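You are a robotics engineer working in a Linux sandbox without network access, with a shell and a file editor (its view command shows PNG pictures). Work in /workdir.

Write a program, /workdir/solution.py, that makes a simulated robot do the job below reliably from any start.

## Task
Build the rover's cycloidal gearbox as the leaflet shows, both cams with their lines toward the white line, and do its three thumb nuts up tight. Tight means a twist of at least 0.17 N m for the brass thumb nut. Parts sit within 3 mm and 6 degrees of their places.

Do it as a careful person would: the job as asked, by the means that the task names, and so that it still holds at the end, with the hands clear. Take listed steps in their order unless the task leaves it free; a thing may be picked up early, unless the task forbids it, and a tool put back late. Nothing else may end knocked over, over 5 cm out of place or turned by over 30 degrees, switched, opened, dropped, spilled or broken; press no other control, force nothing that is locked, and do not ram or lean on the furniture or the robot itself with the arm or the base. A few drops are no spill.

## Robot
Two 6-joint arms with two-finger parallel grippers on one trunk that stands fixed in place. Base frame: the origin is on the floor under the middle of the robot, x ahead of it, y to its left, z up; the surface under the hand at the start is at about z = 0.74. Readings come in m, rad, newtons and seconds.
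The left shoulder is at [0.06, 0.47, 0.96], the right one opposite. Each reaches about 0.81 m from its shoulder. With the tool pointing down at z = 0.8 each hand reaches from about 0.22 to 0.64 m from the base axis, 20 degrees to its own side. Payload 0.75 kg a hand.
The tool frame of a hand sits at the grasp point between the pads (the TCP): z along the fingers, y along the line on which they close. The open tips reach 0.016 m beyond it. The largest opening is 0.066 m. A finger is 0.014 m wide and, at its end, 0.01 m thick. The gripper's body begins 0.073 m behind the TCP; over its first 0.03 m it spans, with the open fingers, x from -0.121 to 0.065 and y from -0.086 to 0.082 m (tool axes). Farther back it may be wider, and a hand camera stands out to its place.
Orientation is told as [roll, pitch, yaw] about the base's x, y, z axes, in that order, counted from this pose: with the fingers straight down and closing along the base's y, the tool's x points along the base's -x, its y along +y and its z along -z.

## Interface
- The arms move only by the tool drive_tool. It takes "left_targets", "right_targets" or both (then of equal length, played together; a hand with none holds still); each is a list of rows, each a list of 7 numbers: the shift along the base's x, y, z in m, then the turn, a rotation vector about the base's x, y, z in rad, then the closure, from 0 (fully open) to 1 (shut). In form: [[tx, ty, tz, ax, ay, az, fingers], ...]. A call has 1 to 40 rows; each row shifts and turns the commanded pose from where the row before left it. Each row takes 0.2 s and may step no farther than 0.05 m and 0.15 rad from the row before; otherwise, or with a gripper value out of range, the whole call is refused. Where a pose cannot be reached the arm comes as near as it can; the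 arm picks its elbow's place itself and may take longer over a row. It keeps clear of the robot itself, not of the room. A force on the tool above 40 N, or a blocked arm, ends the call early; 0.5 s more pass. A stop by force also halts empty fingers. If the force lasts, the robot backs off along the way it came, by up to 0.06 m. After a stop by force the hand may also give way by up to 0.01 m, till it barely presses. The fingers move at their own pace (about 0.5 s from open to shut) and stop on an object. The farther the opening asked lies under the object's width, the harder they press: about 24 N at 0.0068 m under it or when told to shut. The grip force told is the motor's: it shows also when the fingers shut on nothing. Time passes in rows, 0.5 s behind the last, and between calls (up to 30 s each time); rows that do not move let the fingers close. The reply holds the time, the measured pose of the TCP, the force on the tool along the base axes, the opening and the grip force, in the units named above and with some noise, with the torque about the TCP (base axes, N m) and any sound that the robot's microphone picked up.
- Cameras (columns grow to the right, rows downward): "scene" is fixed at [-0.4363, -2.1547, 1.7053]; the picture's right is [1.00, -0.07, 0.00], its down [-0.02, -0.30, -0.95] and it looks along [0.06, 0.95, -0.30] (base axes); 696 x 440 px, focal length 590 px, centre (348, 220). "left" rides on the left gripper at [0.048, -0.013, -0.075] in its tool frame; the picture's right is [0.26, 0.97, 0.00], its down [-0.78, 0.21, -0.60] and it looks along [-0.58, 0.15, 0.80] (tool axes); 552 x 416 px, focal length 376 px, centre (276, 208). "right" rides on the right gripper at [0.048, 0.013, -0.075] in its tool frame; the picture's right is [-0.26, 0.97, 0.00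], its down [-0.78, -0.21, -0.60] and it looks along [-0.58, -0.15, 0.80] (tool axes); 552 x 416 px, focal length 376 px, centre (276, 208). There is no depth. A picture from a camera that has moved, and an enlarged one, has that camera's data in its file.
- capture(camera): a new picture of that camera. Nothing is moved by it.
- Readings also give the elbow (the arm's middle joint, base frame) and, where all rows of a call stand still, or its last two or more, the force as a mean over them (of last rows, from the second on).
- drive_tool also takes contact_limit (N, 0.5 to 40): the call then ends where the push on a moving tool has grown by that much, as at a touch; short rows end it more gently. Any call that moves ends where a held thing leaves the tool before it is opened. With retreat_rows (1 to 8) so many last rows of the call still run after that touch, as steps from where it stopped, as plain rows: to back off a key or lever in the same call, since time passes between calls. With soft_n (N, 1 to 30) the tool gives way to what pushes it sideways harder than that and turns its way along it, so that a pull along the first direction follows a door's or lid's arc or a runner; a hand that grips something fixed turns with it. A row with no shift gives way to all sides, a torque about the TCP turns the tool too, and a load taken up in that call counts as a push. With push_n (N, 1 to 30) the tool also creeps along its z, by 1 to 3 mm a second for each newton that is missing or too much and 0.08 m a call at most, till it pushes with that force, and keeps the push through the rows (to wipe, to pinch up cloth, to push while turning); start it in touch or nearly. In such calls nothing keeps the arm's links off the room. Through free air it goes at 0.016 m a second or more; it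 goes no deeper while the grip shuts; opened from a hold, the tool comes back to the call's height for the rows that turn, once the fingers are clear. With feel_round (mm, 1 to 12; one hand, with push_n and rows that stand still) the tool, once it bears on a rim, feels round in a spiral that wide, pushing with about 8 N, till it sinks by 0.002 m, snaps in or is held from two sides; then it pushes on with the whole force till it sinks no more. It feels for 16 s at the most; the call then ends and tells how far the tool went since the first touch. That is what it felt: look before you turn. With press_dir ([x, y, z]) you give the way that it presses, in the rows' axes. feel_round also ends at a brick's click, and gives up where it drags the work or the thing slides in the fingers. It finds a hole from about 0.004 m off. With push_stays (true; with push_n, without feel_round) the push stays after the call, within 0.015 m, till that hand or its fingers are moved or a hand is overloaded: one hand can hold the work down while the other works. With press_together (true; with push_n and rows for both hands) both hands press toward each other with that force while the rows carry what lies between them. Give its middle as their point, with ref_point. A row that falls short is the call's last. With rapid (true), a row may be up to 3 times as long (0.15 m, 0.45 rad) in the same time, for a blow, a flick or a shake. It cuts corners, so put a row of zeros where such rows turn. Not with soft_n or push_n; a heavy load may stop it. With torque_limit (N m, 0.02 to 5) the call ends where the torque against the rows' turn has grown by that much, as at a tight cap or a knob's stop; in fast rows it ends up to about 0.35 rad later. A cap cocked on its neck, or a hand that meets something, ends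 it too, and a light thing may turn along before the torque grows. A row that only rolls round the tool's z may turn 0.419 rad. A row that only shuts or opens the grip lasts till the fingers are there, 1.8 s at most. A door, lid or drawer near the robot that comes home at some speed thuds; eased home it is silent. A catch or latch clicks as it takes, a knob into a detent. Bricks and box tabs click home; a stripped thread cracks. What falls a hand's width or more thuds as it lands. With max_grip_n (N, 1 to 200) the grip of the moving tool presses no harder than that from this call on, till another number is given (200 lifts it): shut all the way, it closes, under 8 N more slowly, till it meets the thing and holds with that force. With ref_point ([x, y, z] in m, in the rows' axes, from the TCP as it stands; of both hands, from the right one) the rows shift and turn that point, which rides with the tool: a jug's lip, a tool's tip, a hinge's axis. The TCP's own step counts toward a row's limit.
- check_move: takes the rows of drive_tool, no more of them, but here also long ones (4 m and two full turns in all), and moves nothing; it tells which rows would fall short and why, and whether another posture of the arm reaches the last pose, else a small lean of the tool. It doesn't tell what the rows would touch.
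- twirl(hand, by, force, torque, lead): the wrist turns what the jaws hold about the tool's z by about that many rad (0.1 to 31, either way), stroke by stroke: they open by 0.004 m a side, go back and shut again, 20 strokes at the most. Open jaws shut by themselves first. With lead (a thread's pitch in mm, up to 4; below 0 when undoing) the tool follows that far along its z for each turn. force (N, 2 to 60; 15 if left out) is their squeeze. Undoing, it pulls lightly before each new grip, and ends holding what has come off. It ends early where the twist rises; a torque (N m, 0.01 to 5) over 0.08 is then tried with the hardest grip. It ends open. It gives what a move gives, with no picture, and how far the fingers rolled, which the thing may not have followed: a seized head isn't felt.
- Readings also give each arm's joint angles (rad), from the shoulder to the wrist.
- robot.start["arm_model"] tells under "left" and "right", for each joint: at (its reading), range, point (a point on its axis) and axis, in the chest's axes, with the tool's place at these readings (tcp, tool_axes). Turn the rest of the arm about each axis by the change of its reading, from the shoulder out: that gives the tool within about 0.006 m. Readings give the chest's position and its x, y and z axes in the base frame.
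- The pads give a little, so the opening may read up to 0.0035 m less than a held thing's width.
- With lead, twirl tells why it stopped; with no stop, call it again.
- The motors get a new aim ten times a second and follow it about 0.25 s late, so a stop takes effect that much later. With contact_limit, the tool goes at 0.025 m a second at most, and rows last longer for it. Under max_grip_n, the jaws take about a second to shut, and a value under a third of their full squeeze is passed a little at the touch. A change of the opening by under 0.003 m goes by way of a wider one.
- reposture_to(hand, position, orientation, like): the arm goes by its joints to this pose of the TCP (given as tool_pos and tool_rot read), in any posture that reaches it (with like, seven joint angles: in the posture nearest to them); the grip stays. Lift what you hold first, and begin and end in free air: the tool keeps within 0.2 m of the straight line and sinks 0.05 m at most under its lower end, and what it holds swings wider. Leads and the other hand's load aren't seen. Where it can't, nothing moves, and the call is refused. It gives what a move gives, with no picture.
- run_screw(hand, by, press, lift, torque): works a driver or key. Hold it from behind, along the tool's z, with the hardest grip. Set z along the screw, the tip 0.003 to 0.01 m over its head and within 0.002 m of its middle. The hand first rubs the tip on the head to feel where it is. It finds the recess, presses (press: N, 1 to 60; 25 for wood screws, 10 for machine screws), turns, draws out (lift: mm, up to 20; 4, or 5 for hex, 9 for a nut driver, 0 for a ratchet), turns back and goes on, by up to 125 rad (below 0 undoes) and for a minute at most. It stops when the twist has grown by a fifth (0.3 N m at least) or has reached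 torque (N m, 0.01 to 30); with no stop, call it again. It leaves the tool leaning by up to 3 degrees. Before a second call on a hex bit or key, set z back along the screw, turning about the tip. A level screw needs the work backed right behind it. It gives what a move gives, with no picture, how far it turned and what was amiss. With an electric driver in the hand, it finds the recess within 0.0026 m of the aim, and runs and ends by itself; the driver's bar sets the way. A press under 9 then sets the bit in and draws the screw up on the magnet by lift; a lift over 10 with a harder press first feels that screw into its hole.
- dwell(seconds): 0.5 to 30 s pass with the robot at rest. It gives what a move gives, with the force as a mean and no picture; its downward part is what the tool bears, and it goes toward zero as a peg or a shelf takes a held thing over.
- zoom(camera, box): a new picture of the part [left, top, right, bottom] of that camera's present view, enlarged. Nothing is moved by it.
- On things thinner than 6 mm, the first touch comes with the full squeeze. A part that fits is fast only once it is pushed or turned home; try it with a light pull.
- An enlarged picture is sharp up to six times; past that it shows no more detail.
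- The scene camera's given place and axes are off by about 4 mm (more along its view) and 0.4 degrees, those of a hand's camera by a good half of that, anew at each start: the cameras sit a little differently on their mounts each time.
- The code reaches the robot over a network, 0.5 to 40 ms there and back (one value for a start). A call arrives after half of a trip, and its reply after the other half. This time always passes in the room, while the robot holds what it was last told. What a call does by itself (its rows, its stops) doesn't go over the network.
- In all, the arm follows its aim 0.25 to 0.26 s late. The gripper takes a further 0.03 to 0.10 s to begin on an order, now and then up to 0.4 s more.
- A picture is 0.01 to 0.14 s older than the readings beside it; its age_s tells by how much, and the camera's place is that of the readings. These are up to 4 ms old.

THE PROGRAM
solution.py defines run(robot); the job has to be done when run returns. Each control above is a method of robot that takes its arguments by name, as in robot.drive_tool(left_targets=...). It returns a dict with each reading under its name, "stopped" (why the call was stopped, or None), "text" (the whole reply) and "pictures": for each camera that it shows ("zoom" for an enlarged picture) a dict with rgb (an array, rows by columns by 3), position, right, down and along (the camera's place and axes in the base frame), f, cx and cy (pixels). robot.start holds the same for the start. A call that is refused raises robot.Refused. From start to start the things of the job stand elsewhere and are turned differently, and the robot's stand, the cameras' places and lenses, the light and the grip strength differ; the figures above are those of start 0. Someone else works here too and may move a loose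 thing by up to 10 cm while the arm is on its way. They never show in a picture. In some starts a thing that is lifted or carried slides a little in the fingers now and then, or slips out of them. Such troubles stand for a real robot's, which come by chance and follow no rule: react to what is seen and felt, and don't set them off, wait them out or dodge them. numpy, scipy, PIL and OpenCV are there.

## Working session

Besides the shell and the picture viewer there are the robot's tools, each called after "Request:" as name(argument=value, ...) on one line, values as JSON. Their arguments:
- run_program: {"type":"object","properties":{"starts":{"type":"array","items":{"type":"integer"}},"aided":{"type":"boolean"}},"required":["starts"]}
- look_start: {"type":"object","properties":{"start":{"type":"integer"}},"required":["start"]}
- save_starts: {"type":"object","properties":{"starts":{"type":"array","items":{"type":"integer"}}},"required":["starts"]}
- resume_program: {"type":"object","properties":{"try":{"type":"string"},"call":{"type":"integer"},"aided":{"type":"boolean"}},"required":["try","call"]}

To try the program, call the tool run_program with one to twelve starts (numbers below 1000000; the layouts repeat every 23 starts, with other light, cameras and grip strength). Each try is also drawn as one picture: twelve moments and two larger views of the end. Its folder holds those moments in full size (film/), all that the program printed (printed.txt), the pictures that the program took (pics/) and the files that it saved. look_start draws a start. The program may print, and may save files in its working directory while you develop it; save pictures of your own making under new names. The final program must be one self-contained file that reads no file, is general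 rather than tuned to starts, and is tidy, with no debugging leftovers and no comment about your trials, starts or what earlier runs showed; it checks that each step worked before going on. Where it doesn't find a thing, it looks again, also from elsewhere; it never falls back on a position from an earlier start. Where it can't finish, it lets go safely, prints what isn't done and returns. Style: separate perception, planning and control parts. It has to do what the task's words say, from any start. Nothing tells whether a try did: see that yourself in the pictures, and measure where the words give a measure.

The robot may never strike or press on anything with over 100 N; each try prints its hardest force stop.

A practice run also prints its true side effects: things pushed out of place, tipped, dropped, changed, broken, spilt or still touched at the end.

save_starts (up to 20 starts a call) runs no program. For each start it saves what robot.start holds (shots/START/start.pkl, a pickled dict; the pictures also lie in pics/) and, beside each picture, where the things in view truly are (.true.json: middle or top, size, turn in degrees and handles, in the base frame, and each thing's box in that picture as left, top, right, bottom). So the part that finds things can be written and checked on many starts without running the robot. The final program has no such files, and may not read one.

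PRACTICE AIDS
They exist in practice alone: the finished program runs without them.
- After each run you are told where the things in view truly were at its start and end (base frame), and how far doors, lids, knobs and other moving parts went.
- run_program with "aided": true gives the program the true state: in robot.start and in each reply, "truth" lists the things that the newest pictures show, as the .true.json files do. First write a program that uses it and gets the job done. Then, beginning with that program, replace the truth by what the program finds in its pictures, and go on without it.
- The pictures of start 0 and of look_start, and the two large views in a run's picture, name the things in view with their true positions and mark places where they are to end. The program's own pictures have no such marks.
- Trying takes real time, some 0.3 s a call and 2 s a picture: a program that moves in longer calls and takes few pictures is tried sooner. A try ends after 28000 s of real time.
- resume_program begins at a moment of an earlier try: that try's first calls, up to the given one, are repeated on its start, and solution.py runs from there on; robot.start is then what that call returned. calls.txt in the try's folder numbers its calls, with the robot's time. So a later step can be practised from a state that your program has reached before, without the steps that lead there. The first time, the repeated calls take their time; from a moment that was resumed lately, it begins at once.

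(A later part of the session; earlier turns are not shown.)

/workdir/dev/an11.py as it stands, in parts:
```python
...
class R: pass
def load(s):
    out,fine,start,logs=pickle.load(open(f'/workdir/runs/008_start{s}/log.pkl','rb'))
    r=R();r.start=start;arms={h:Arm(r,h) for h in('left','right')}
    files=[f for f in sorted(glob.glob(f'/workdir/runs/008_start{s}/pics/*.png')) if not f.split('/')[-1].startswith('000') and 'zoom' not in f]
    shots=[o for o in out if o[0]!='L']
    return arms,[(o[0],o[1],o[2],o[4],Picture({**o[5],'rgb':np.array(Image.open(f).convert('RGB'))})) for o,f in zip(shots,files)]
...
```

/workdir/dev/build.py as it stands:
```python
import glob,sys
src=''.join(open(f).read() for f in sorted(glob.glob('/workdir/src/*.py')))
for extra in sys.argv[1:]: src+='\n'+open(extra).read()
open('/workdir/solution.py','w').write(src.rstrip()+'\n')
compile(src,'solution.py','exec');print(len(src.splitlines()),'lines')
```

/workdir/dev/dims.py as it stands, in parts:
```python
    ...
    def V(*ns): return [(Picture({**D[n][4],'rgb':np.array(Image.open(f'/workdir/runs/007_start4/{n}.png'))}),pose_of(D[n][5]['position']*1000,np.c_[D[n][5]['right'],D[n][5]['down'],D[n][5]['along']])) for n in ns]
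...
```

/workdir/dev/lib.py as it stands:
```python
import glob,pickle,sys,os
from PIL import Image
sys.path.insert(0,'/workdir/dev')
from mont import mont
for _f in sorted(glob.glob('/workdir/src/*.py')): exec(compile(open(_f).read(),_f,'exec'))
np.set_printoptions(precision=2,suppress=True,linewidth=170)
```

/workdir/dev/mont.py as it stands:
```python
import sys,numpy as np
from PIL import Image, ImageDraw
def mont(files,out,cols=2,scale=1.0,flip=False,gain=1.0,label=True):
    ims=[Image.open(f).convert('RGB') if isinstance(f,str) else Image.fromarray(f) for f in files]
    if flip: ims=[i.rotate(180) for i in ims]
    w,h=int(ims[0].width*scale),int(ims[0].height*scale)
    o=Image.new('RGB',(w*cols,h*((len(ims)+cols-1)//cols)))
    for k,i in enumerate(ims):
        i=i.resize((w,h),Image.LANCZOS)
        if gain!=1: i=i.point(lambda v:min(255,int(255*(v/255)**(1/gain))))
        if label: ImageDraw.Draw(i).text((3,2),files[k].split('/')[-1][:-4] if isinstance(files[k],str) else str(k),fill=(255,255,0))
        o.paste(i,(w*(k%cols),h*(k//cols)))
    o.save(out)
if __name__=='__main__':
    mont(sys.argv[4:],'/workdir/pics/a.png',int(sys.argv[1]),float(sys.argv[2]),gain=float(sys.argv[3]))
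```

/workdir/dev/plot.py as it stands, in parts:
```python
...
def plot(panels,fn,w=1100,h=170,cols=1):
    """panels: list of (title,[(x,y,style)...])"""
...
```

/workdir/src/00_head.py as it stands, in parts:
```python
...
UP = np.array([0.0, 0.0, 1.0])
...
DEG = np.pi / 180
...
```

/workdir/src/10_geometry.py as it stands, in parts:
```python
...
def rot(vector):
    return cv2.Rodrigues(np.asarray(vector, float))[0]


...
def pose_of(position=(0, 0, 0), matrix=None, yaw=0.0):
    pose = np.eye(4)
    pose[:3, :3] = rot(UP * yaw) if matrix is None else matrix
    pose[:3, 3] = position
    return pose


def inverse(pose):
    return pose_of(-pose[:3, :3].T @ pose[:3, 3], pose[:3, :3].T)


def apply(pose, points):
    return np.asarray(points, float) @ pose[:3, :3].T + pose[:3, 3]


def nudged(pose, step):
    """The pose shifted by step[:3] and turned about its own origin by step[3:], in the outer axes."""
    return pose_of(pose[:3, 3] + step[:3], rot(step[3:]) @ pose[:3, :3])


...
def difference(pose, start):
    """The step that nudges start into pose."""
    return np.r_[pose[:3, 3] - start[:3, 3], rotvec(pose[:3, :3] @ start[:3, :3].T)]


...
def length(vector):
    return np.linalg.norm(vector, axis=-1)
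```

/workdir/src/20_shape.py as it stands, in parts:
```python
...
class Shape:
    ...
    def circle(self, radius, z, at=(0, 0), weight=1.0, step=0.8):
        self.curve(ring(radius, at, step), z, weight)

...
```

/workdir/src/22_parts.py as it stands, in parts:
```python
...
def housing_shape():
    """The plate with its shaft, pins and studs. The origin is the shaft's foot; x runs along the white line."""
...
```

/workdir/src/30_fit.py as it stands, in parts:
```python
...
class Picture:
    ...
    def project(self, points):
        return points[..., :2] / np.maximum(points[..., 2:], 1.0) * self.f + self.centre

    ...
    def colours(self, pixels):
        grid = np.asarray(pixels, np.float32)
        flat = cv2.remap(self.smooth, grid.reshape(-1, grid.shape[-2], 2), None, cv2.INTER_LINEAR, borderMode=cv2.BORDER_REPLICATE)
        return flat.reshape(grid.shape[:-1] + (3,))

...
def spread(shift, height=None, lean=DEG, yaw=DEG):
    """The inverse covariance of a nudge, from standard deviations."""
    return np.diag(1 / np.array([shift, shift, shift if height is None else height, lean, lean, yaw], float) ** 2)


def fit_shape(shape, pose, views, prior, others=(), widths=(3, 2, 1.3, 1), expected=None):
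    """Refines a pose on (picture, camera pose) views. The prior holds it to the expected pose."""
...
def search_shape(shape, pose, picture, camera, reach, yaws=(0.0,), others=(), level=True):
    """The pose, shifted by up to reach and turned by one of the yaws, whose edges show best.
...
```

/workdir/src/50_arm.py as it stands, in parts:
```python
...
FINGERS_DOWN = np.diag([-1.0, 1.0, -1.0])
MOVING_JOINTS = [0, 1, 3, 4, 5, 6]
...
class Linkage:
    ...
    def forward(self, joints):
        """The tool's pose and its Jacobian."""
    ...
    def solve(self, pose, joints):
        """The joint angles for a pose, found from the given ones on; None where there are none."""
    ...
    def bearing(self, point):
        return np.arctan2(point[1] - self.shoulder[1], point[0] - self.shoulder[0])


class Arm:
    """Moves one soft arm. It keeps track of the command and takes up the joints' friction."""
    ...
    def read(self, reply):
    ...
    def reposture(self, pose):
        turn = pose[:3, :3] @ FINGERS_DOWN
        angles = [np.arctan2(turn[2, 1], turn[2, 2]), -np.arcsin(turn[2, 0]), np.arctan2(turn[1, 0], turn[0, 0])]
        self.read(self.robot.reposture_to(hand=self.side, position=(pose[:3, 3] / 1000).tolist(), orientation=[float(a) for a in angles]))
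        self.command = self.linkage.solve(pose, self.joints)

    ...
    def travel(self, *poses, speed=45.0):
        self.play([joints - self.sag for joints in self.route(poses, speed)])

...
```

```bash
cd /workdir && cat > dev/an12.py <<'EOF'
from an11 import *
res=pickle.load(open('/workdir/dev/h008.pkl','rb'));H=housing_shape();out={}
for s in(0,1,4):
    arms,shots=load(s);shots=[x for x in shots if x[0] in('far','near')];R=res[s]
    for side in arms:
        a=arms[side];idx=[i for i,r in enumerate(R) if r[1]==side];M=pose_of((47.8,-12.6 if side=='left' else 12.6,-75),a.mount[:3,:3])
        good=[i for i in idx if R[i][4]>.7]
        def cam(q,x): return a.linkage.forward(q+x[:6])[0]@M@pose_of(x[6:9],rot(x[9:12]))
        def Hp(x): return pose_of((x[12],x[13],800),yaw=x[14])
        x=np.r_[np.zeros(12),455,-20,-np.pi/2]
        for it in range(3):
            def f(x):
                o=[x[:6]/.05,x[6:9]/2.5,x[9:12]/.01]
                for i in good:
                    d=difference(cam(R[i][2],x)@inverse(R[i][3]),Hp(x));I=R[i][5];I=np.linalg.inv(np.linalg.inv(I)+np.diag([.3,.3,.3,1e-5,1e-5,1e-5]));o.append(np.linalg.cholesky(I).T@d)
                return np.concatenate(o)
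            x=least_squares(f,x,loss='soft_l1',x_scale='jac').x
            if it==2: break
            for i in idx:
                if R[i][4]<.75 or R[i][0]=='near':
                    c=cam(R[i][2],x);P,sc=search_shape(H,Hp(x),shots[i][4],c,6)
                    ft=fit_shape(H,P,[(shots[i][4],c)],spread(3,3,.7*DEG,.7*DEG),widths=(4,3,2,1.3,1,1))
                    R[i]=(*R[i][:3],inverse(ft.pose)@c,ft.score,ft.information,ft.pose)
            good=[i for i in idx if R[i][4]>.68]
        print(s,side,len(good),len(idx),x[:6]*1e3,x[6:9],x[9:12]*1e3,x[12:14],x[14]/DEG)
        for i in idx:
            c=cam(R[i][2],x);true=Hp(x)@R[i][3];d=difference(true@inverse(M@pose_of(x[6:9],rot(x[9:12]))),a.linkage.forward(R[i][2]+x[:6])[0])
            dq=np.linalg.solve(a.linkage.forward(R[i][2]+x[:6])[1],d)
            if R[i][0]=='near' or s==4: print('  ',R[i][0],'%.2f'%R[i][4],d[:3],d[3:]*1e3,'dq',np.round(dq*1e3,1),'q',np.round((R[i][2]-R[idx[-1]][2])*1e3,1) if R[i][0]=='near' else '')
        out[s,side]=x
pickle.dump((res,out),open('/workdir/dev/h008b.pkl','wb'))
EOF
cd dev && python an12.py
```

```text
0 left 18 18 [  0.03  -0.8   -4.69 -21.86  22.12 -16.06] [-0.81  1.66 -2.3 ] [ 5.48 -0.27  1.34] [449.5  -45.99] -89.61533493539251
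   near 0.77 [ 0.02 -0.17 -0.38] [-0.14 -0.92  0.36] dq [ 0.4  0.4  0.7 -0.9 -1.7  1. ] q [  5.4 -30.4  51.4  -4.3 -26.  -10.4]
   near 0.75 [-0.09  0.   -0.35] [-1.04 -2.58  1.43] dq [ 0.8 -1.9  5.  -2.  -5.5  2.7] q [ -3.8  -7.4  23.9   3.7 -11.5  -7.2]
   near 0.76 [ 0.1  -0.13 -0.38] [0.95 0.1  0.04] dq [ 0.2  1.6 -1.7 -0.6  0.9  0.3] q [  2.5 -26.1  46.2   1.6  -8.1   1.8]
   near 0.77 [ 0.08  0.02 -0.33] [-1.21 -0.63  1.26] dq [-0.1 -0.7  2.5 -0.  -3.2  1.2] q [ -6.1 -14.3  31.    1.6 -13.7  -6.6]
   near 0.75 [ 0.12  0.1  -0.41] [-1.46 -0.11 -0.4 ] dq [-0.6 -0.6  2.7  1.1 -3.3 -1.2] q [ -0.6 -20.9  60.1  -2.1 -37.2   0.4]
   near 0.78 [ 0.15  0.   -0.36] [-0.39 -1.29  0.38] dq [ 0.1 -0.2  1.8 -1.  -2.7  0.7] q [0. 0. 0. 0. 0. 0.]
0 right 23 23 [  2.33  -8.45  -2.44  22.9  -17.28 -35.39] [-0.09  0.38  0.69] [-2.11  0.42 -1.05] [450.96 -45.48] -89.55338239228729
   near 0.83 [-0.23 -0.02 -0.24] [ 0.38 -2.14  0.17] dq [ 0.8 -1.7  4.2 -1.7 -4.1  0.9] q [  7.1 -11.4  23.1   2.5 -13.7   5.8]
   near 0.84 [0.21 0.22 0.09] [ 0.   -0.06 -0.88] dq [ 0.   1.2 -2.5 -0.3  1.2  1. ] q [  7.3 -10.5  10.8   0.8  -1.3   4.9]
   near 0.86 [-0.08  0.11 -0.23] [ 0.3  -2.44  0.53] dq [ 0.8 -1.   2.9 -1.9 -3.6  0.6] q [  6.5   2.1  14.1   1.3 -11.2   2.9]
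   near 0.84 [ 0.23  0.22 -0.34] [-0.33 -0.27 -1.34] dq [ 0.2  1.7 -1.9 -0.9  0.3  1.8] q [ 9.7  1.5 -0.3  0.1 -5.1  7.5]
   near 0.84 [ 0.01  0.1  -0.11] [ 0.19 -1.47  0.44] dq [ 0.4 -0.4  1.2 -1.1 -1.9  0.2] q [  6.7   1.7  16.7  -2.1 -20.3   4.5]
   near 0.86 [ 0.04 -0.19 -0.15] [ 0.38 -1.61 -1.05] dq [ 0.2 -1.5  3.4 -1.4 -3.2  1.5] q [-2.   1.4 10.2  6.2 -2.6 -9.4]
   near 0.86 [-0.11  0.19 -0.32] [ 1.12 -3.2  -0.38] dq [ 1.1 -1.6  4.6 -2.3 -5.8  1.8] q [ 7.5  0.9  4.6 -0.3 -0.5  9.4]
   near 0.85 [ 0.03  0.51 -0.3 ] [-1.4  -1.41 -2.63] dq [ 1.5  2.2 -3.  -3.3  0.9  4.9] q [ -0.8   6.7 -10.3   1.9   8.6   0.4]
   near 0.86 [-0.31  0.08 -0.13] [ 0.62 -0.79 -1.82] dq [ 0.8 -1.2  2.9 -1.  -2.7  2.9] q [ 1.5  0.2 18.   0.6 -8.2 -2.7]
   near 0.84 [0.15 0.1  0.02] [-0.71 -0.31 -0.83] dq [ 0.2  1.  -2.  -1.1  1.3  1.3] q [ -3.3   0.3 -10.    3.9   9.7  -7.7]
   near 0.87 [ 0.21  0.1  -0.13] [-0.23 -0.33 -1.82] dq [ 0.1  0.9 -1.3 -1.   0.3  2.2] q [0. 0. 0. 0. 0. 0.]
1 left 0 18 [0. 0. 0. 0. 0. 0.] [0. 0. 0.] [0. 0. 0.] [455. -20.] -90.0
   near 0.18 [-0.1  -1.92 -0.18] [  9.42 -17.31  10.24] dq [ 10.4   3.9  -5.8 -26.6  -1.1  26.7] q [  4.5 -33.9  64.3  -4.4 -30.5 -10.1]
   near 0.17 [ 2.18 -1.25  0.08] [-2.26 -0.86 -1.54] dq [ -2.1   8.2 -14.8   1.7   4.3  -4.1] q [-3.5 -8.3 21.7 -0.1 -6.4  0.6]
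   near 0.17 [ 0.82 -0.73  1.14] [-2.7  -9.25  4.47] dq [ 2.1 -2.4  1.8 -7.8 -7.2  8.2] q [  1.9 -29.7  49.2   3.9 -15.5   0.3]
   near 0.16 [ 0.76 -1.68  0.25] [ -3.91 -19.3    1.95] dq [  5.6  -4.4   9.6 -15.6 -20.3  10.7] q [ -7.  -18.8  39.3   5.7 -18.5  -7.2]
   near 0.17 [0.4  0.09 2.3 ] [  5.87   9.35 -10.5 ] dq [ -3.    6.8 -21.9   7.6  25.4 -15.5] q [ -0.  -19.4  52.5   0.6 -24.1   5.6]
   near 0.19 [ 1.49 -1.09  1.2 ] [-8.58 -6.06  2.64] dq [-0.9 -1.6  0.7  0.1 -9.5  1.8] q [0. 0. 0. 0. 0. 0.]
1 right 23 23 [  0.18  -6.15   1.89 -37.27   8.44  30.54] [-0.25 -1.06  0.54] [-2.57 -2.55 -0.29] [503.26  -6.93] -90.60901056896776
   near 0.84 [ 0.01  0.32 -0.24] [-1.36  0.55 -0.23] dq [ 0.5  2.4 -3.7 -0.6  2.8  0.8] q [  5.  -17.9  34.6   0.9 -16.7   8.4]
   near 0.83 [ 0.23  0.2  -0.06] [ 0.4   0.3  -0.27] dq [-0.3  1.2 -2.   0.5  0.6 -0.1] q [  7.7 -10.5  25.8  -1.3 -11.4   5.1]
   near 0.85 [ 0.16  0.08 -0.06] [-0.42 -0.49 -0.11] dq [ 0.1  0.8 -1.2 -0.7  0.5  0.3] q [ 3.4  3.2  9.6  0.2 -9.8  7. ]
   near 0.83 [ 0.01  0.41 -0.26] [-0.47 -0.86 -1.57] dq [ 0.9  1.5 -1.9 -1.7  0.3  2.9] q [ 8.3  1.8 13.9  0.  -8.7  8.1]
   near 0.82 [-0.13  0.21 -0.32] [-0.52 -0.62 -0.81] dq [ 0.8  0.7 -0.1 -1.3 -0.4  1.9] q [  5.3   2.7  18.5  -1.4 -19.2   5.7]
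   near 0.83 [ 0.19  0.01 -0.21] [-0.47 -0.51 -1.45] dq [ 0.1  0.8 -0.8 -1.1  0.1  1.8] q [ -1.7  -2.3  36.1   2.6 -16.8  -2.8]
   near 0.82 [-0.03  0.31 -0.19] [-0.47 -0.27 -0.48] dq [ 0.6  1.3 -1.7 -0.8  0.7  1.3] q [  7.5  -3.2  26.5  -4.2 -19.3   9.1]
   near 0.84 [ 0.24  0.17 -0.04] [-0.89  0.8   0.27] dq [-0.2  2.2 -4.1  0.3  3.1 -0.6] q [-0.8 11.2 -9.   1.   0.9 -4.1]
   near 0.81 [ 0.17  0.02 -0.14] [-0.3   0.27 -0.14] dq [-0.2  0.9 -1.3  0.1  0.8 -0.1] q [  0.4   0.8  28.7   1.2 -20.5  -5. ]
   near 0.83 [-0.01  0.17 -0.31] [ 0.41 -0.45 -0.09] dq [ 0.2  0.3  0.6 -0.2 -1.5  0.4] q [-2.6  1.3  0.1  0.2  2.7 -0.6]
   near 0.84 [ 0.24  0.12 -0.02] [-0.21  0.25  0.14] dq [-0.3  1.3 -2.4  0.2  1.4 -0.5] q [0. 0. 0. 0. 0. 0.]
4 left 18 18 [ 0.34 -1.77 -2.61 17.59 36.47 -5.34] [ 0.19  0.17 -1.13] [3.36 2.97 2.25] [440.44  -3.31] -90.3660792948782
   far 0.84 [ 0.42 -0.26  0.83] [ 3.6   1.95 -1.53] dq [-0.2  3.2 -8.1 -0.1  8.8 -2.5] q 
   far 0.78 [-0.06  0.01  0.54] [1.94 2.46 0.06] dq [-0.2  1.2 -4.1  0.4  5.9  0.5] q 
   far 0.83 [0.13 0.19 0.33] [0.46 2.61 1.26] dq [-1.1  0.9 -2.7  1.9  3.7 -0.3] q 
   far 0.83 [0.18 0.16 0.67] [ 0.34  1.5  -0.64] dq [-1.1 -0.3 -2.3  1.1  4.1 -1.7] q 
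   far 0.83 [-0.04  0.03  0.36] [ 0.28  1.52 -1.86] dq [-0.6 -0.1 -1.3  2.   1.9 -3.3] q 
   far 0.83 [ 0.07  0.46 -0.07] [-0.88  0.24 -1.17] dq [-0.8 -1.9  3.6  0.9 -2.7 -1.9] q 
   far 0.80 [0.06 0.29 0.6 ] [-0.57  0.71 -0.36] dq [-1.  -1.6  0.2  2.2  1.3 -2.7] q 
   far 0.79 [-0.25  0.13 -0.03] [-0.29  0.4   0.43] dq [ 0.  -1.3  2.4  0.5 -1.1  0.4] q 
   far 0.89 [ 0.13 -0.07 -0.49] [ 2.42 -0.96 -2.4 ] dq [ 0.2  1.9 -1.9 -1.1  1.3 -2.5] q 
   far 0.81 [-0.07 -0.17  0.19] [1.32 0.65 1.37] dq [ 0.4  1.3 -2.9 -0.3  2.9  1.9] q 
   far 0.88 [ 0.04 -0.56  0.32] [1.15 2.11 1.73] dq [ 1.   1.5 -4.2 -1.8  4.2  5. ] q 
   far 0.84 [0.23 0.18 0.81] [ 2.5   2.47 -1.7 ] dq [-1.2  0.  -3.8  3.7  6.1 -6.6] q 
   near 0.90 [-0.19 -0.09 -0.1 ] [ 0.1  -0.75  0.05] dq [ 0.6 -0.4  1.1 -0.8 -1.1  0.8] q [  3.  -22.1  39.4   1.3 -23.3 -13.2]
   near 0.91 [-0.01 -0.15 -0.07] [-0.53 -1.47  0.22] dq [ 0.5 -0.5  1.4 -1.  -2.2  0.9] q [-2.5  1.7  5.7 -0.5 -9.4 -6.1]
   near 0.90 [ 0.14 -0.1  -0.16] [ 0.69 -1.18  1.23] dq [ 0.5  0.6 -0.6 -1.8 -0.3  2.1] q [  2.5 -22.   34.4   2.6 -12.5  -2.5]
   near 0.91 [-0.22 -0.04 -0.17] [ 0.33 -1.29  0.69] dq [ 0.9 -0.8  2.  -1.6 -1.8  1.9] q [ -5.5 -13.2  28.6   2.5 -19.5 -10.3]
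   near 0.88 [-0.07 -0.17 -0.56] [-0.21 -1.74  0.38] dq [ 0.8 -0.1  2.2 -1.6 -3.4  1.5] q [ -0.1 -15.1  55.4   1.3 -37.4  -5.5]
   near 0.89 [ 0.08 -0.33 -0.28] [ 0.19 -1.11  0.75] dq [ 0.7  1.1 -1.  -1.4 -0.7  1.7] q [0. 0. 0. 0. 0. 0.]
4 right 23 23 [ 30.84  -3.43   0.97  26.42  32.59 -79.21] [ 1.08  0.47 -0.13] [-7.79 -1.8  -4.9 ] [424.98  16.27] -87.80002196856113
   far 0.80 [-0.27  0.25 -0.44] [-1.86 -2.13 -0.44] dq [ 1.7  1.  -0.4 -2.6 -0.2  2.1] q 
   far 0.90 [-0.23 -0.2   0.11] [-1.34 -0.45 -0.37] dq [ 0.7 -0.5  0.4 -1.2  1.   1.4] q 
   far 0.92 [-0.25 -0.09  0.54] [0.05 0.55 0.38] dq [ 0.1 -1.3 -0.2  0.6  1.9 -0.4] q 
   far 0.92 [-0.11 -0.48  0.44] [1.35 0.53 0.05] dq [-1.1 -2.3  2.   1.9 -0.3 -2.1] q 
   far 0.86 [-0.32 -0.18 -0.19] [-0.4  -1.92 -0.55] dq [ 1.  -1.8  3.7 -1.7 -2.7  1.8] q 
   far 0.87 [-0.89 -0.75 -0.85] [ 1.71 -3.06 -0.7 ] dq [  0.7  -7.6  15.6  -1.  -11.4   1. ] q 
   far 0.81 [-0.51  0.32 -0.11] [-1.23 -2.03 -0.24] dq [ 2.  -0.1  0.4 -2.2 -0.5  2.4] q 
   far 0.75 [-0.31  8.67 12.22] [-65.19   4.39  -3.37] dq [  34.2   35.5 -105.2  -56.6  112.3   60.9] q 
   far 0.81 [-0.98 -0.61 -1.08] [  3.41 -10.97   1.54] dq [  3.9  -9.   19.6  -7.8 -19.5   4.2] q 
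   far 0.82 [ 0.1   0.17 -0.43] [ 0.6  -0.99 -0.42] dq [ 0.2  0.   1.4 -0.5 -2.4  0.6] q 
   far 0.88 [-0.21 -0.57 -0.06] [ 1.09  0.15 -4.44] dq [-0.6 -2.   3.7  0.2 -2.7  3.4] q 
   far 0.86 [-0.14  0.2  -0.2 ] [-0.93 -1.99  0.2 ] dq [ 1.3  0.5 -0.  -2.5 -0.5  1.9] q 
   near 0.86 [ 0.42  0.07 -0.09] [-0.19  0.32  0.91] dq [-0.7  1.6 -2.7  0.5  1.5 -1.7] q [ 9.8 -7.1 10.6 -4.8 -6.5  7.7]
   near 0.85 [ 0.14  0.27 -0.09] [-1.09  0.04  0.8 ] dq [ 0.2  2.1 -3.6 -0.5  2.4 -0.4] q [ 5.2 -6.6  7.2 -1.7 -8.6  6.8]
   near 0.86 [0.41 0.18 0.1 ] [ 0.1   0.28 -0.2 ] dq [-0.5  1.6 -3.3  0.4  1.8 -0.3] q [ 5.8  3.5  2.9  0.1 -7.5  7.5]
   near 0.85 [0.12 0.15 0.16] [-0.35  0.86  1.33] dq [-0.3  1.3 -3.   0.9  2.5 -1.8] q [  8.2   2.9   5.6  -5.5 -16.4  14.2]
   near 0.88 [0.16 0.03 0.01] [-0.09  0.95  1.28] dq [-0.6  1.  -2.   1.2  1.6 -2.1] q [  7.2   8.3   9.   -4.7 -27.3  10.9]
   near 0.87 [-0.02 -0.07 -0.01] [-0.11  1.84  1.03] dq [-0.6  0.7 -1.3  1.9  1.9 -2. ] q [ -1.4   3.3  14.1  -2.4 -15.4   1.6]
   near 0.88 [ 0.14  0.05 -0.11] [-1.75  0.59  0.9 ] dq [-0.   2.  -3.6 -0.4  3.3 -0.8] q [  8.    5.2  -1.3  -3.3 -13.   13.1]
   near 0.85 [ 0.04  0.2  -0.05] [-0.64  0.64 -0.57] dq [ 0.1  1.6 -2.8 -0.1  2.1  0.8] q [ -1.4  13.5 -28.2   0.4   7.7  -1.6]
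   near 0.85 [ 0.08  0.04 -0.04] [-1.66  1.99  0.72] dq [-0.4  2.3 -4.4  0.8  4.6 -1.2] q [  1.2   2.7  21.1  -0.8 -13.8   3.5]
   near 0.86 [-0.1   0.05  0.1 ] [ 0.52 -0.37 -0.45] dq [ 0.2 -0.7  1.  -0.1 -1.   0.7] q [ -3.7  -0.9 -12.8  -0.7  10.7  -5.2]
   near 0.86 [0.24 0.19 0.  ] [-0.54  0.26 -0.55] dq [-0.1  1.7 -3.3 -0.2  2.1  0.6] q [0. 0. 0. 0. 0. 0.]
```

```bash
cd /workdir && cat > dev/x4.py <<'EOF'
import pickle
def tool_pose(arm,point,tilt,swing=0.,roll=0.):
    return pose_of(point,rot(UP*(arm.linkage.bearing(point)+swing))@rot([0,-tilt,0])@rot(UP*roll)@FINGERS_DOWN)
def run(robot):
    a=Arm(robot,'right');a.reposture(pose_of((300,-300,1030),FINGERS_DOWN));out=[]
    a.travel(tool_pose(a,np.array([440,-20,890.]),.2));q0=a.command.copy();E=np.eye(6)/1000
    strip=lambda r:{k:v for k,v in r.items() if k.startswith('right') or k=='time_s'}
    def go(tag,rows,**k):
        a.read(robot.drive_tool(right_targets=[[float(v) for v in r]+[0.] for r in rows],**k));out.append((tag,np.sum(rows,0),a.joints.copy(),strip(a.reply)))
    mode=int(abs(robot.start['right_tool_pos'][1]*1e4))
    mode={534:0,730:1,940:2}.get(mode,{533:0,729:1,939:2}.get(mode,0));print(mode)
    Z=np.zeros(6);X=np.eye(6)
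    if mode==0:
        for k in range(25): go('zero',[Z])
        for k in range(50): go('x.1',[X[0]*1e-4])
    if mode==1:
        for k in range(30): go('alt',[X[5]*.06*(-1)**k,Z,Z,Z])
        for k in range(20): go('altz',[X[2]*.004*(-1)**k,Z,Z,Z])
    if mode==2:
        for k in range(20): go('lim',[X[5]*.06*(-1)**k],contact_limit=30)
        for k in range(20): go('soft',[X[5]*.06*(-1)**k],soft_n=30)
        for k in range(20): go('rapid',[X[5]*.06*(-1)**k],rapid=True)
    pickle.dump((out,q0),open('log.pkl','wb'))
EOF
python dev/build.py dev/x4.py
```

```text
669 lines
```

Request:
run_program(starts=[0,1,4])

```text
start 0: the program ran to its end; ended at 58 s after 77 calls; force stops 0; side effects: none; picture: runs/011_start0/film.png
truly, at the start (base frame, m): ball bearing middle [0.329, -0.073, 0.744], turned 72.0 degrees; orange lobed disc middle [0.398, 0.292, 0.744], turned 38.0 degrees; red cam middle [0.395, -0.195, 0.744], turned -34.0 degrees; ball bearing middle [0.514, -0.304, 0.744], turned -61.0 degrees; blue lobed disc middle [0.49, -0.219, 0.744], turned 167.0 degrees; white roller middle [0.478, 0.301, 0.751], turned 126.0 degrees; white roller middle [0.567, 0.367, 0.751], turned 75.0 degrees; white roller middle [0.519, 0.246, 0.751], turned -129.0 degrees; white roller middle [0.321, 0.126, 0.751], turned 136.0 degrees; white roller middle [0.548, 0.123, 0.751], turned -97.0 degrees; white roller middle [0.648, 0.239, 0.751], turned 3.0 degrees; white roller middle [0.373, 0.077, 0.751], turned -170.0 degrees; output hub middle [0.431, 0.158, 0.763], turned -77.0 degrees; green gearbox cover middle [0.402, -0.416, 0.744], turned 160.0 degrees; brass thumb nut middle [0.607, 0.016, 0.748], turned -168.0 degrees; brass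 thumb nut middle [0.362, 0.18, 0.748], turned 2.0 degrees
truly, at the end (base frame, m): orange lobed disc middle [0.398, 0.292, 0.744], turned 38.0 degrees; ball bearing middle [0.514, -0.304, 0.744], turned -61.0 degrees; blue lobed disc middle [0.49, -0.219, 0.744], turned 167.0 degrees; white roller middle [0.478, 0.301, 0.751], turned 126.0 degrees; white roller middle [0.567, 0.367, 0.751], turned 75.0 degrees; white roller middle [0.519, 0.246, 0.751], turned -129.0 degrees; white roller middle [0.548, 0.123, 0.751], turned -97.0 degrees; white roller middle [0.648, 0.239, 0.751], turned 3.0 degrees; output hub middle [0.431, 0.158, 0.763], turned -77.0 degrees; green gearbox cover middle [0.402, -0.416, 0.744], turned 160.0 degrees; brass thumb nut middle [0.607, 0.016, 0.748], turned -168.0 degrees; brass thumb nut middle [0.362, 0.18, 0.748], turned 2.0 degrees; brass thumb nut middle [0.325, -0.122, 0.748], turned -126.0 degrees; gearbox leaflet middle [0.768, -0.059, 0.873], turned -81.0 degrees
0

start 1: the program ran to its end; ended at 70 s after 52 calls; force stops 0; side effects: none; picture: runs/011_start1/film.png
truly, at the start (base frame, m): gold cam middle [0.549, -0.134, 0.744], turned 163.0 degrees; ball bearing middle [0.322, 0.073, 0.744], turned -142.0 degrees; orange lobed disc middle [0.321, 0.289, 0.744], turned -61.0 degrees; red cam middle [0.401, 0.188, 0.744], turned 38.0 degrees; ball bearing middle [0.368, -0.289, 0.744], turned 153.0 degrees; blue lobed disc middle [0.489, -0.212, 0.744], turned 93.0 degrees; white roller middle [0.451, 0.128, 0.751], turned -108.0 degrees; white roller middle [0.56, 0.127, 0.751], turned 87.0 degrees; white roller middle [0.644, 0.238, 0.751], turned -99.0 degrees; white roller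 middle [0.475, 0.312, 0.751], turned 172.0 degrees; white roller middle [0.373, 0.015, 0.751], turned -149.0 degrees; white roller middle [0.525, 0.119, 0.751], turned 98.0 degrees; white roller middle [0.44, 0.212, 0.751], turned -47.0 degrees; output hub middle [0.516, 0.239, 0.763], turned -120.0 degrees; green gearbox cover middle [0.55, -0.373, 0.744], turned -162.0 degrees; brass thumb nut middle [0.367, -0.048, 0.748], turned -79.0 degrees
truly, at the end (base frame, m): ball bearing middle [0.322, 0.073, 0.744], turned -142.0 degrees; orange lobed disc middle [0.321, 0.289, 0.744], turned -61.0 degrees; red cam middle [0.401, 0.188, 0.744], turned 38.0 degrees; white roller middle [0.451, 0.128, 0.751], turned -108.0 degrees; white roller middle [0.56, 0.127, 0.751], turned 87.0 degrees; white roller middle [0.644, 0.238, 0.751], turned -99.0 degrees; white roller middle [0.475, 0.312, 0.751], turned 172.0 degrees; white roller middle [0.373, 0.015, 0.751], turned -149.0 degrees; white roller middle [0.525, 0.119, 0.751], turned 98.0 degrees; white roller middle [0.44, 0.212, 0.751], turned -47.0 degrees; output hub middle [0.516, 0.239, 0.763], turned -120.0 degrees; green gearbox cover middle [0.55, -0.373, 0.744], turned -162.0 degrees; brass thumb nut middle [0.367, -0.048, 0.748], turned -79.0 degrees; brass thumb nut middle [0.422, 0.283, 0.748], turned -63.0 degrees; brass thumb nut middle [0.613, 0.042, 0.748], turned -166.0 degrees; gearbox leaflet middle [0.804, 0.028, 0.873], turned -100.0 degrees
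1

start 4: the program ran to its end; ended at 49 s after 62 calls; force stops 0; side effects: none; picture: runs/011_start4/film.png
truly, at the start (base frame, m): gold cam middle [0.514, -0.139, 0.744], turned 120.0 degrees; ball bearing middle [0.517, 0.305, 0.744], turned 77.0 degrees; orange lobed disc middle [0.608, 0.346, 0.744], turned -136.0 degrees; red cam middle [0.576, -0.065, 0.744], turned 103.0 degrees; ball bearing middle [0.326, -0.233, 0.744], turned -58.0 degrees; blue lobed disc middle [0.59, -0.155, 0.744], turned -34.0 degrees; white roller middle [0.386, 0.344, 0.751], turned 66.0 degrees; white roller middle [0.367, 0.144, 0.751], turned 104.0 degrees; white roller middle [0.405, 0.146, 0.751], turned -99.0 degrees; white roller middle [0.392, 0.187, 0.751], turned -65.0 degrees; white roller middle [0.65, 0.107, 0.751], turned -21.0 degrees; white roller middle [0.502, 0.175, 0.751], turned 115.0 degrees; white roller middle [0.312, 0.378, 0.751], turned -18.0 degrees; output hub middle [0.412, 0.452, 0.763], turned 39.0 degrees; green gearbox cover middle [0.488, -0.375, 0.744], turned -36.0 degrees; brass thumb nut middle [0.306, 0.028, 0.748], turned 31.0 degrees
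truly, at the end (base frame, m): ball bearing middle [0.517, 0.305, 0.744], turned 77.0 degrees; orange lobed disc middle [0.608, 0.346, 0.744], turned -136.0 degrees; red cam middle [0.576, -0.065, 0.744], turned 103.0 degrees; ball bearing middle [0.326, -0.233, 0.744], turned -58.0 degrees; blue lobed disc middle [0.59, -0.155, 0.744], turned -34.0 degrees; white roller middle [0.386, 0.344, 0.751], turned 66.0 degrees; white roller middle [0.367, 0.144, 0.751], turned 104.0 degrees; white roller middle [0.405, 0.146, 0.751], turned -99.0 degrees; white roller middle [0.392, 0.187, 0.751], turned -65.0 degrees; white roller middle [0.65, 0.107, 0.751], turned -21.0 degrees; white roller middle [0.502, 0.175, 0.751], turned 115.0 degrees; white roller middle [0.312, 0.378, 0.751], turned -18.0 degrees; output hub middle [0.412, 0.452, 0.763], turned 39.0 degrees; green gearbox cover middle [0.488, -0.375, 0.744], turned -36.0 degrees; brass thumb nut middle [0.306, 0.028, 0.748], turned 31.0 degrees; brass thumb nut middle [0.626, 0.246, 0.748], turned 41.0 degrees
2
```

```bash
cd /workdir && cat > dev/an13.py <<'EOF'
exec(open('/workdir/dev/lib.py').read())
from plot import plot
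class R: pass
P=[]
for s in(0,1,4):
    r=R();r.start=pickle.load(open(f'shots/{s}/start.pkl','rb'));a=Arm(r,'right')
    out,q0=pickle.load(open(f'runs/011_start{s}/log.pkl','rb'))
    Q=np.array([np.array(o[3]['right_joint angles'])[MOVING_JOINTS]-q0 for o in out])*1e3;n=np.arange(len(Q))
    T=np.array([a.linkage.forward(o[2])[1].T@np.r_[np.array(o[3]['right_force'])/1000,o[3]['right_wrist_torque']] for o in out])
    X=np.array([o[3]['right_tool_pos'] for o in out])*1e3
    P.append((f'{s} q 1,2,3,4',[(n,Q[:,k]) for k in(1,2,3,4)]));P.append((f'{s} pos',[(n,X[:,k]-X[0,k]) for k in range(3)]))
    P.append((f'{s} tau 0,1,2',[(n,T[:,k]) for k in(0,1,2)]));P.append((f'{s} tau 3,4,5',[(n,T[:,k]) for k in(3,4,5)]))
plot(P,'pics/a.png',cols=2,h=180)
EOF
python dev/an13.py
```

```text
(no output)
```

View /workdir/pics/a.png

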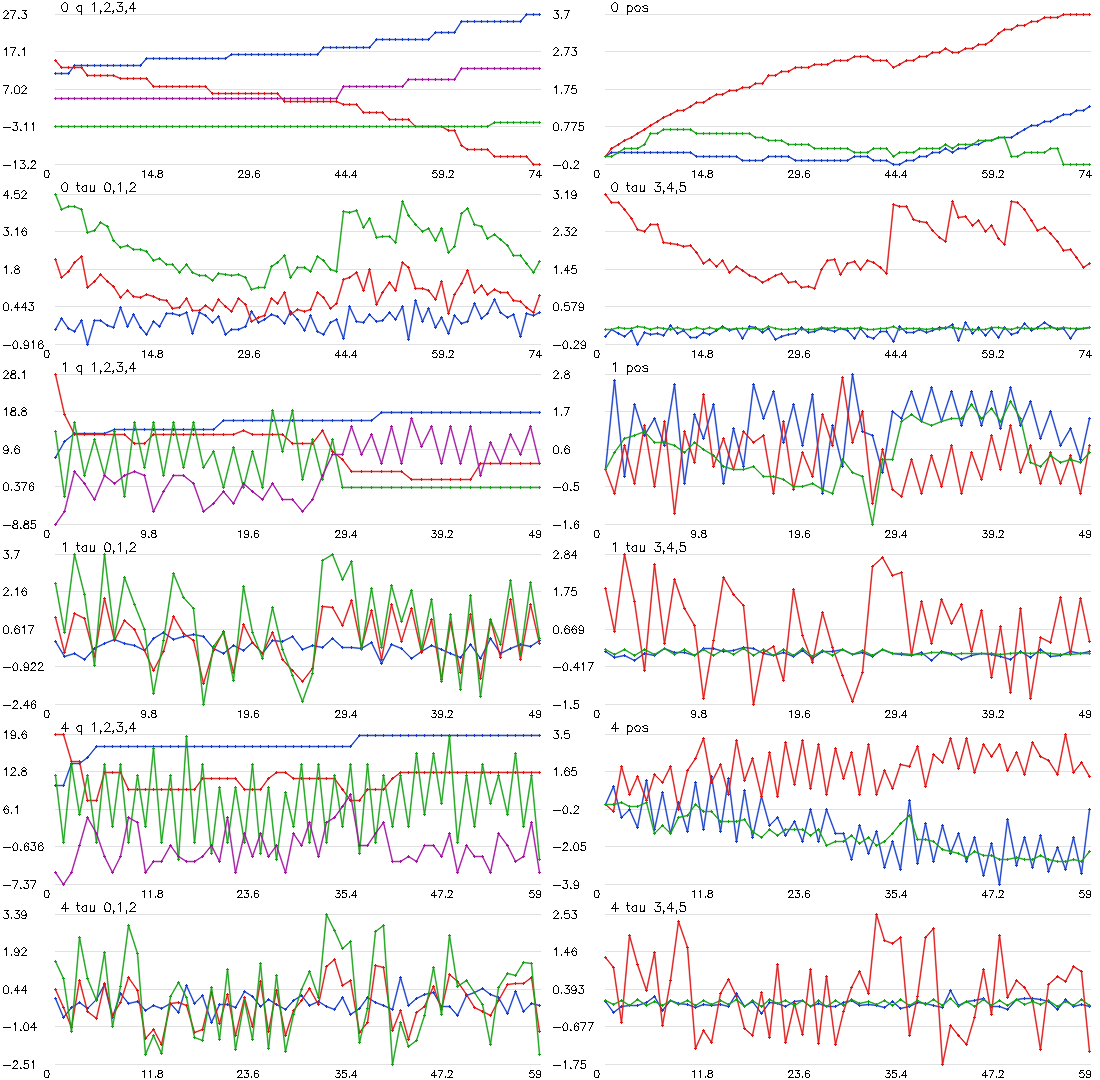

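```bash
cd /workdir && ls runs/008_start4/pics | tail -12 && ls runs/006_start1 runs/006_start1/pics | head -30 && python dev/mont.py 2 1.0 1.2 $(ls runs/008_start4/pics/*.png | tail -4)
```

```text
140_right.json
140_right.png
145_right.json
145_right.png
150_right.json
150_right.png
151_zoom.json
151_zoom.png
153_right.json
153_right.png
154_zoom.json
154_zoom.png
runs/006_start1:
calls.txt
film
film.png
log.pkl
pics
printed.txt
solution.py

runs/006_start1/pics:
000_left.json
000_left.png
000_right.json
000_right.png
000_scene.json
000_scene.png
004_left.json
004_left.png
007_left.json
007_left.png
009_left.json
009_left.png
011_left.json
011_left.png
014_left.json
014_left.png
016_left.json
016_left.png
018_left.json
018_left.png
```

View /workdir/pics/a.png

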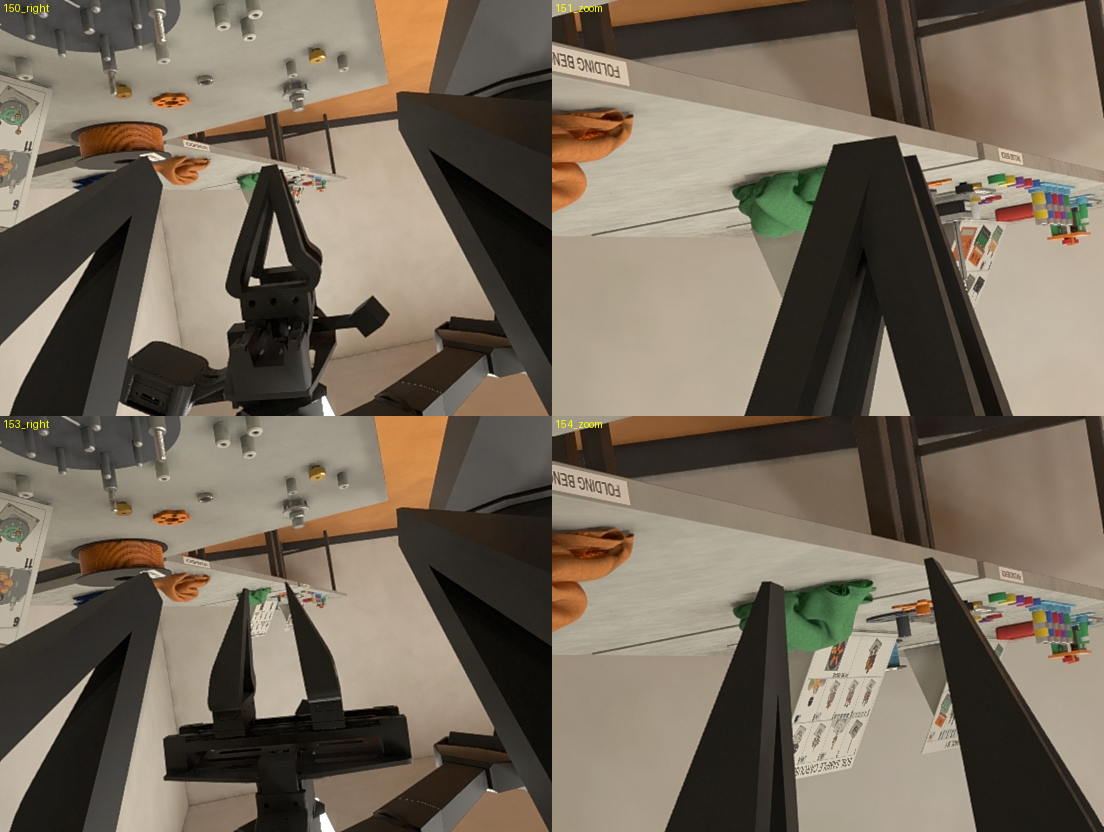

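View /workdir/runs/008_start4/film.png

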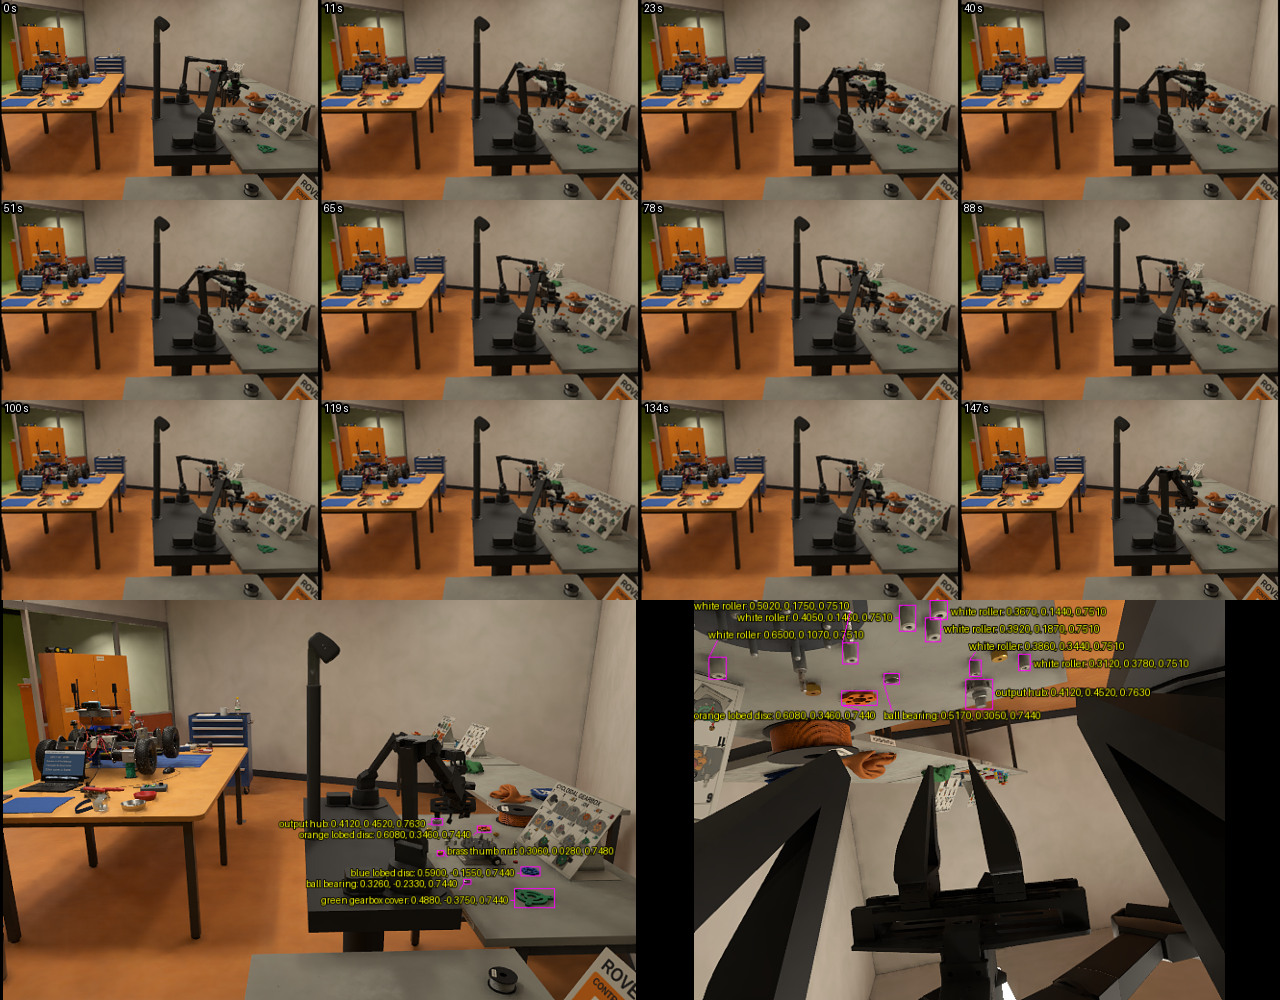

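```bash
cd /workdir && cat > dev/an14.py <<'EOF'
exec(open('/workdir/dev/lib.py').read())
class R: pass
for s in(0,1,4):
    out,fine,start,logs=pickle.load(open(f'/workdir/runs/008_start{s}/log.pkl','rb'))
    r=R();r.start=start
    for h in logs:
        a=Arm(r,h);L=[l for l in logs[h] if abs(l[0][-1]-l[0][0]).max()>.1 and len(l[0])>3]
        txt=''
        for j in range(6):
            X,Y=[],[]
            for C,b,q,t,f in L:
                d=C[-1][j]-C[-3][j]
                if abs(d)<.012 or abs(C[-1][j]-C[0][j])<.06: continue
                T,J=a.linkage.forward(q);cam=(T@pose_of((-20,0,-110)))[:3,3]
                lever=(J[2,j]+np.cross(J[3:,j],cam-T[:3,3])[2])/500
                X.append([lever,np.sign(d)]);Y.append((q[j]-C[-1][j])*1e3)
            X,Y=np.array(X),np.array(Y)
            if j in(0,): X[:,0]=1
            c=np.linalg.lstsq(X,Y,rcond=None)[0];txt+=' | %d: n%d g%.1f(%.2f) b%.1f r%.1f'%(j,len(Y),c[0],X[:,0].mean(),c[1],(Y-X@c).std())
        print(s,h[0],txt)
EOF
python dev/an14.py
```

```text
0 l  | 0: n12 g-0.9(1.00) b-4.9 r1.1 | 1: n11 g-18.4(-0.99) b-13.3 r2.1 | 2: n12 g-17.7(-0.63) b-11.7 r3.2 | 3: n10 g-58.5(-0.00) b-3.1 r1.8 | 4: n12 g13.1(-0.06) b-4.1 r3.3 | 5: n13 g-313.7(0.00) b-8.0 r2.3
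0 r  | 0: n11 g1.0(1.00) b-5.1 r2.4 | 1: n11 g-20.0(-0.98) b-11.1 r3.0 | 2: n13 g-14.2(-0.62) b-9.9 r4.5 | 3: n6 g-42.1(0.02) b-2.4 r1.5 | 4: n11 g-39.5(-0.03) b-3.7 r4.4 | 5: n13 g433.5(0.00) b-5.8 r3.1
1 l  | 0: n12 g0.5(1.00) b-5.6 r2.3 | 1: n11 g-16.1(-0.99) b-11.3 r3.4 | 2: n12 g-21.6(-0.63) b-10.2 r5.1 | 3: n10 g-15.2(-0.00) b-5.8 r3.4 | 4: n12 g44.5(-0.06) b-1.6 r3.6 | 5: n13 g-364.4(0.00) b-10.3 r4.7
1 r  | 0: n11 g-0.1(1.00) b-4.0 r0.8 | 1: n10 g-18.6(-0.96) b-13.1 r3.9 | 2: n13 g-17.9(-0.62) b-11.6 r6.6 | 3: n6 g-117.3(0.02) b-1.4 r2.2 | 4: n11 g-18.9(-0.04) b-5.7 r4.3 | 5: n13 g172.4(0.00) b-6.8 r3.5
4 l  | 0: n12 g-0.8(1.00) b-4.0 r2.1 | 1: n11 g-17.1(-0.99) b-12.7 r3.9 | 2: n12 g-16.9(-0.63) b-11.9 r5.1 | 3: n10 g-47.3(-0.00) b-1.2 r1.3 | 4: n12 g-34.7(-0.06) b-4.4 r4.2 | 5: n13 g-61.3(0.00) b-6.5 r2.3
4 r  | 0: n11 g0.8(1.00) b-5.9 r1.1 | 1: n11 g-15.0(-0.98) b-11.7 r2.6 | 2: n13 g-23.0(-0.63) b-9.9 r6.4 | 3: n6 g10.4(0.02) b-5.8 r1.7 | 4: n12 g16.1(-0.04) b-4.9 r4.9 | 5: n13 g-335.2(0.00) b-6.2 r2.7
```

```bash
cd /workdir/dev && cat > fing.py <<'EOF'
from an11 import *
def corners(p,w,sg): return np.array([[i*(p[0]+p[1]*d),sg*(w/2+p[4]+(p[2]+p[3]*d if j else p[5]*d)),16-d] for d in(0,22) for i in(-1,1) for j in(0,1)])
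def sil(p,w,eye):
    S=[]
    for sg in(-1,1):
        r=corners(p,w,sg)-eye;h=cv2.convexHull((r[:,:2]/r[:,2:]).astype(np.float32),returnPoints=False).ravel()
        S+=[(sg,a,b) for a,b in zip(h,np.roll(h,-1)) if min(a,b)<4]
    return S
def pts(p,w,S):
    o=[];t=[];V={sg:corners(p,w,sg) for sg in(-1,1)}
    for sg,a,b in S:
        v=V[sg];n=25 if max(a,b)>3 else (12 if abs(a-b)==2 else 3);k=np.linspace(.12,.88,n)[:,None];o.append(v[a]*(1-k)+v[b]*k);t.append(np.tile(v[b]-v[a],(n,1)))
    return np.vstack(o),np.vstack(t)
items=[];mounts=[]
for s in(0,1,4):
    arms,shots=load(s)
    for side in arms:
        mounts.append(pose_of((47.8,-12.6 if side=='left' else 12.6,-75),arms[side].mount[:3,:3]))
        items+=[(len(mounts)-1,w,pic) for tag,sd,q,w,pic in shots if tag=='fing' and sd==side]
x=np.r_[4.7,.31,1.5,.5,0,.07,np.zeros(36)]
cam=lambda m,x:nudged(mounts[m],x[6+6*m:12+6*m])
for width in(12,12,8,6,4,3,2,1.5):
    M=[]
    for m,w,pic in items:
        c=cam(m,x);S=sil(x,w,c[:3,3]);X,T=pts(x,w,S);u=pic.project(apply(inverse(c),X));d=pic.project(apply(inverse(c),X+.01*T))-u;nn=d[:,::-1]*[1,-1]/length(d)[:,None]
        off=np.arange(-2*width,2*width,.125);g=pic.colours(u[:,None]+off[:,None]*nn[:,None]).mean(2);sl=abs(g[:,8:]-g[:,:-8]);b=sl.argmax(1)
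        M.append((m,w,pic,S,u+off[b+4][:,None]*nn,nn,sl.max(1)>8))
    def res(x): return np.r_[np.concatenate([(((pic.project(apply(inverse(cam(m,x)),pts(x,w,S)[0]))-f)*nn).sum(1))*ok for m,w,pic,S,f,nn,ok in M]),x[6:]/np.array(([2]*3+[.005]*3)*6)]
    r=least_squares(res,x,loss='cauchy',f_scale=width/3,x_scale='jac',max_nfev=8);x=r.x
np.set_printoptions(precision=3);print(x[:6],'\n',x[6:].reshape(6,6)*[1,1,1,1e3,1e3,1e3],np.median(abs(r.fun)),[round(i[1],1) for i in items])
ims=[]
for m,w,pic,S,f,nn,ok in M[:4]:
    im=(255*(pic.rgb/255.)**.6).astype(np.uint8)
    for u in pic.project(apply(inverse(cam(m,x)),pts(x,w,S)[0])): cv2.circle(im,tuple(np.round(u*16).astype(int)),10,(255,0,255),-1,cv2.LINE_AA,4)
    for sg in(-1,1):
        v=np.array([[i*(x[0]+x[1]*d),sg*(w/2+x[4]+(x[2]+x[3]*d if j else x[5]*d)),16-d] for d in(0,60) for i in(-1,1) for j in(0,1)])
        cv2.polylines(im,[cv2.convexHull(pic.project(apply(inverse(cam(m,x)),v)).astype(np.int32))],True,(0,255,0))
    ims.append(im)
mont(ims,'/workdir/pics/a.png',2,label=False)
EOF
python fing.py
```

```text
[5.082 0.259 1.621 0.447 0.09  0.083] 
 [[  1.985  -0.545   2.93    2.628 -54.531  -1.618]
 [  0.893  -0.822   3.151  -0.441 -57.428  -0.334]
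 [  0.711   2.34    2.956   1.217 -60.875   0.809]
 [  2.32   -0.947   4.404  -3.029 -59.889   1.299]
 [  2.166   0.398   3.339   0.398 -51.533  -3.74 ]
 [  1.155   0.563   3.347  -1.233 -60.305   2.067]] 0.22892502006873194 [65.9, 25.8, 65.9, 26.0, 66.0, 25.8, 65.9, 25.6, 65.8, 25.9, 66.2, 26.0]
```

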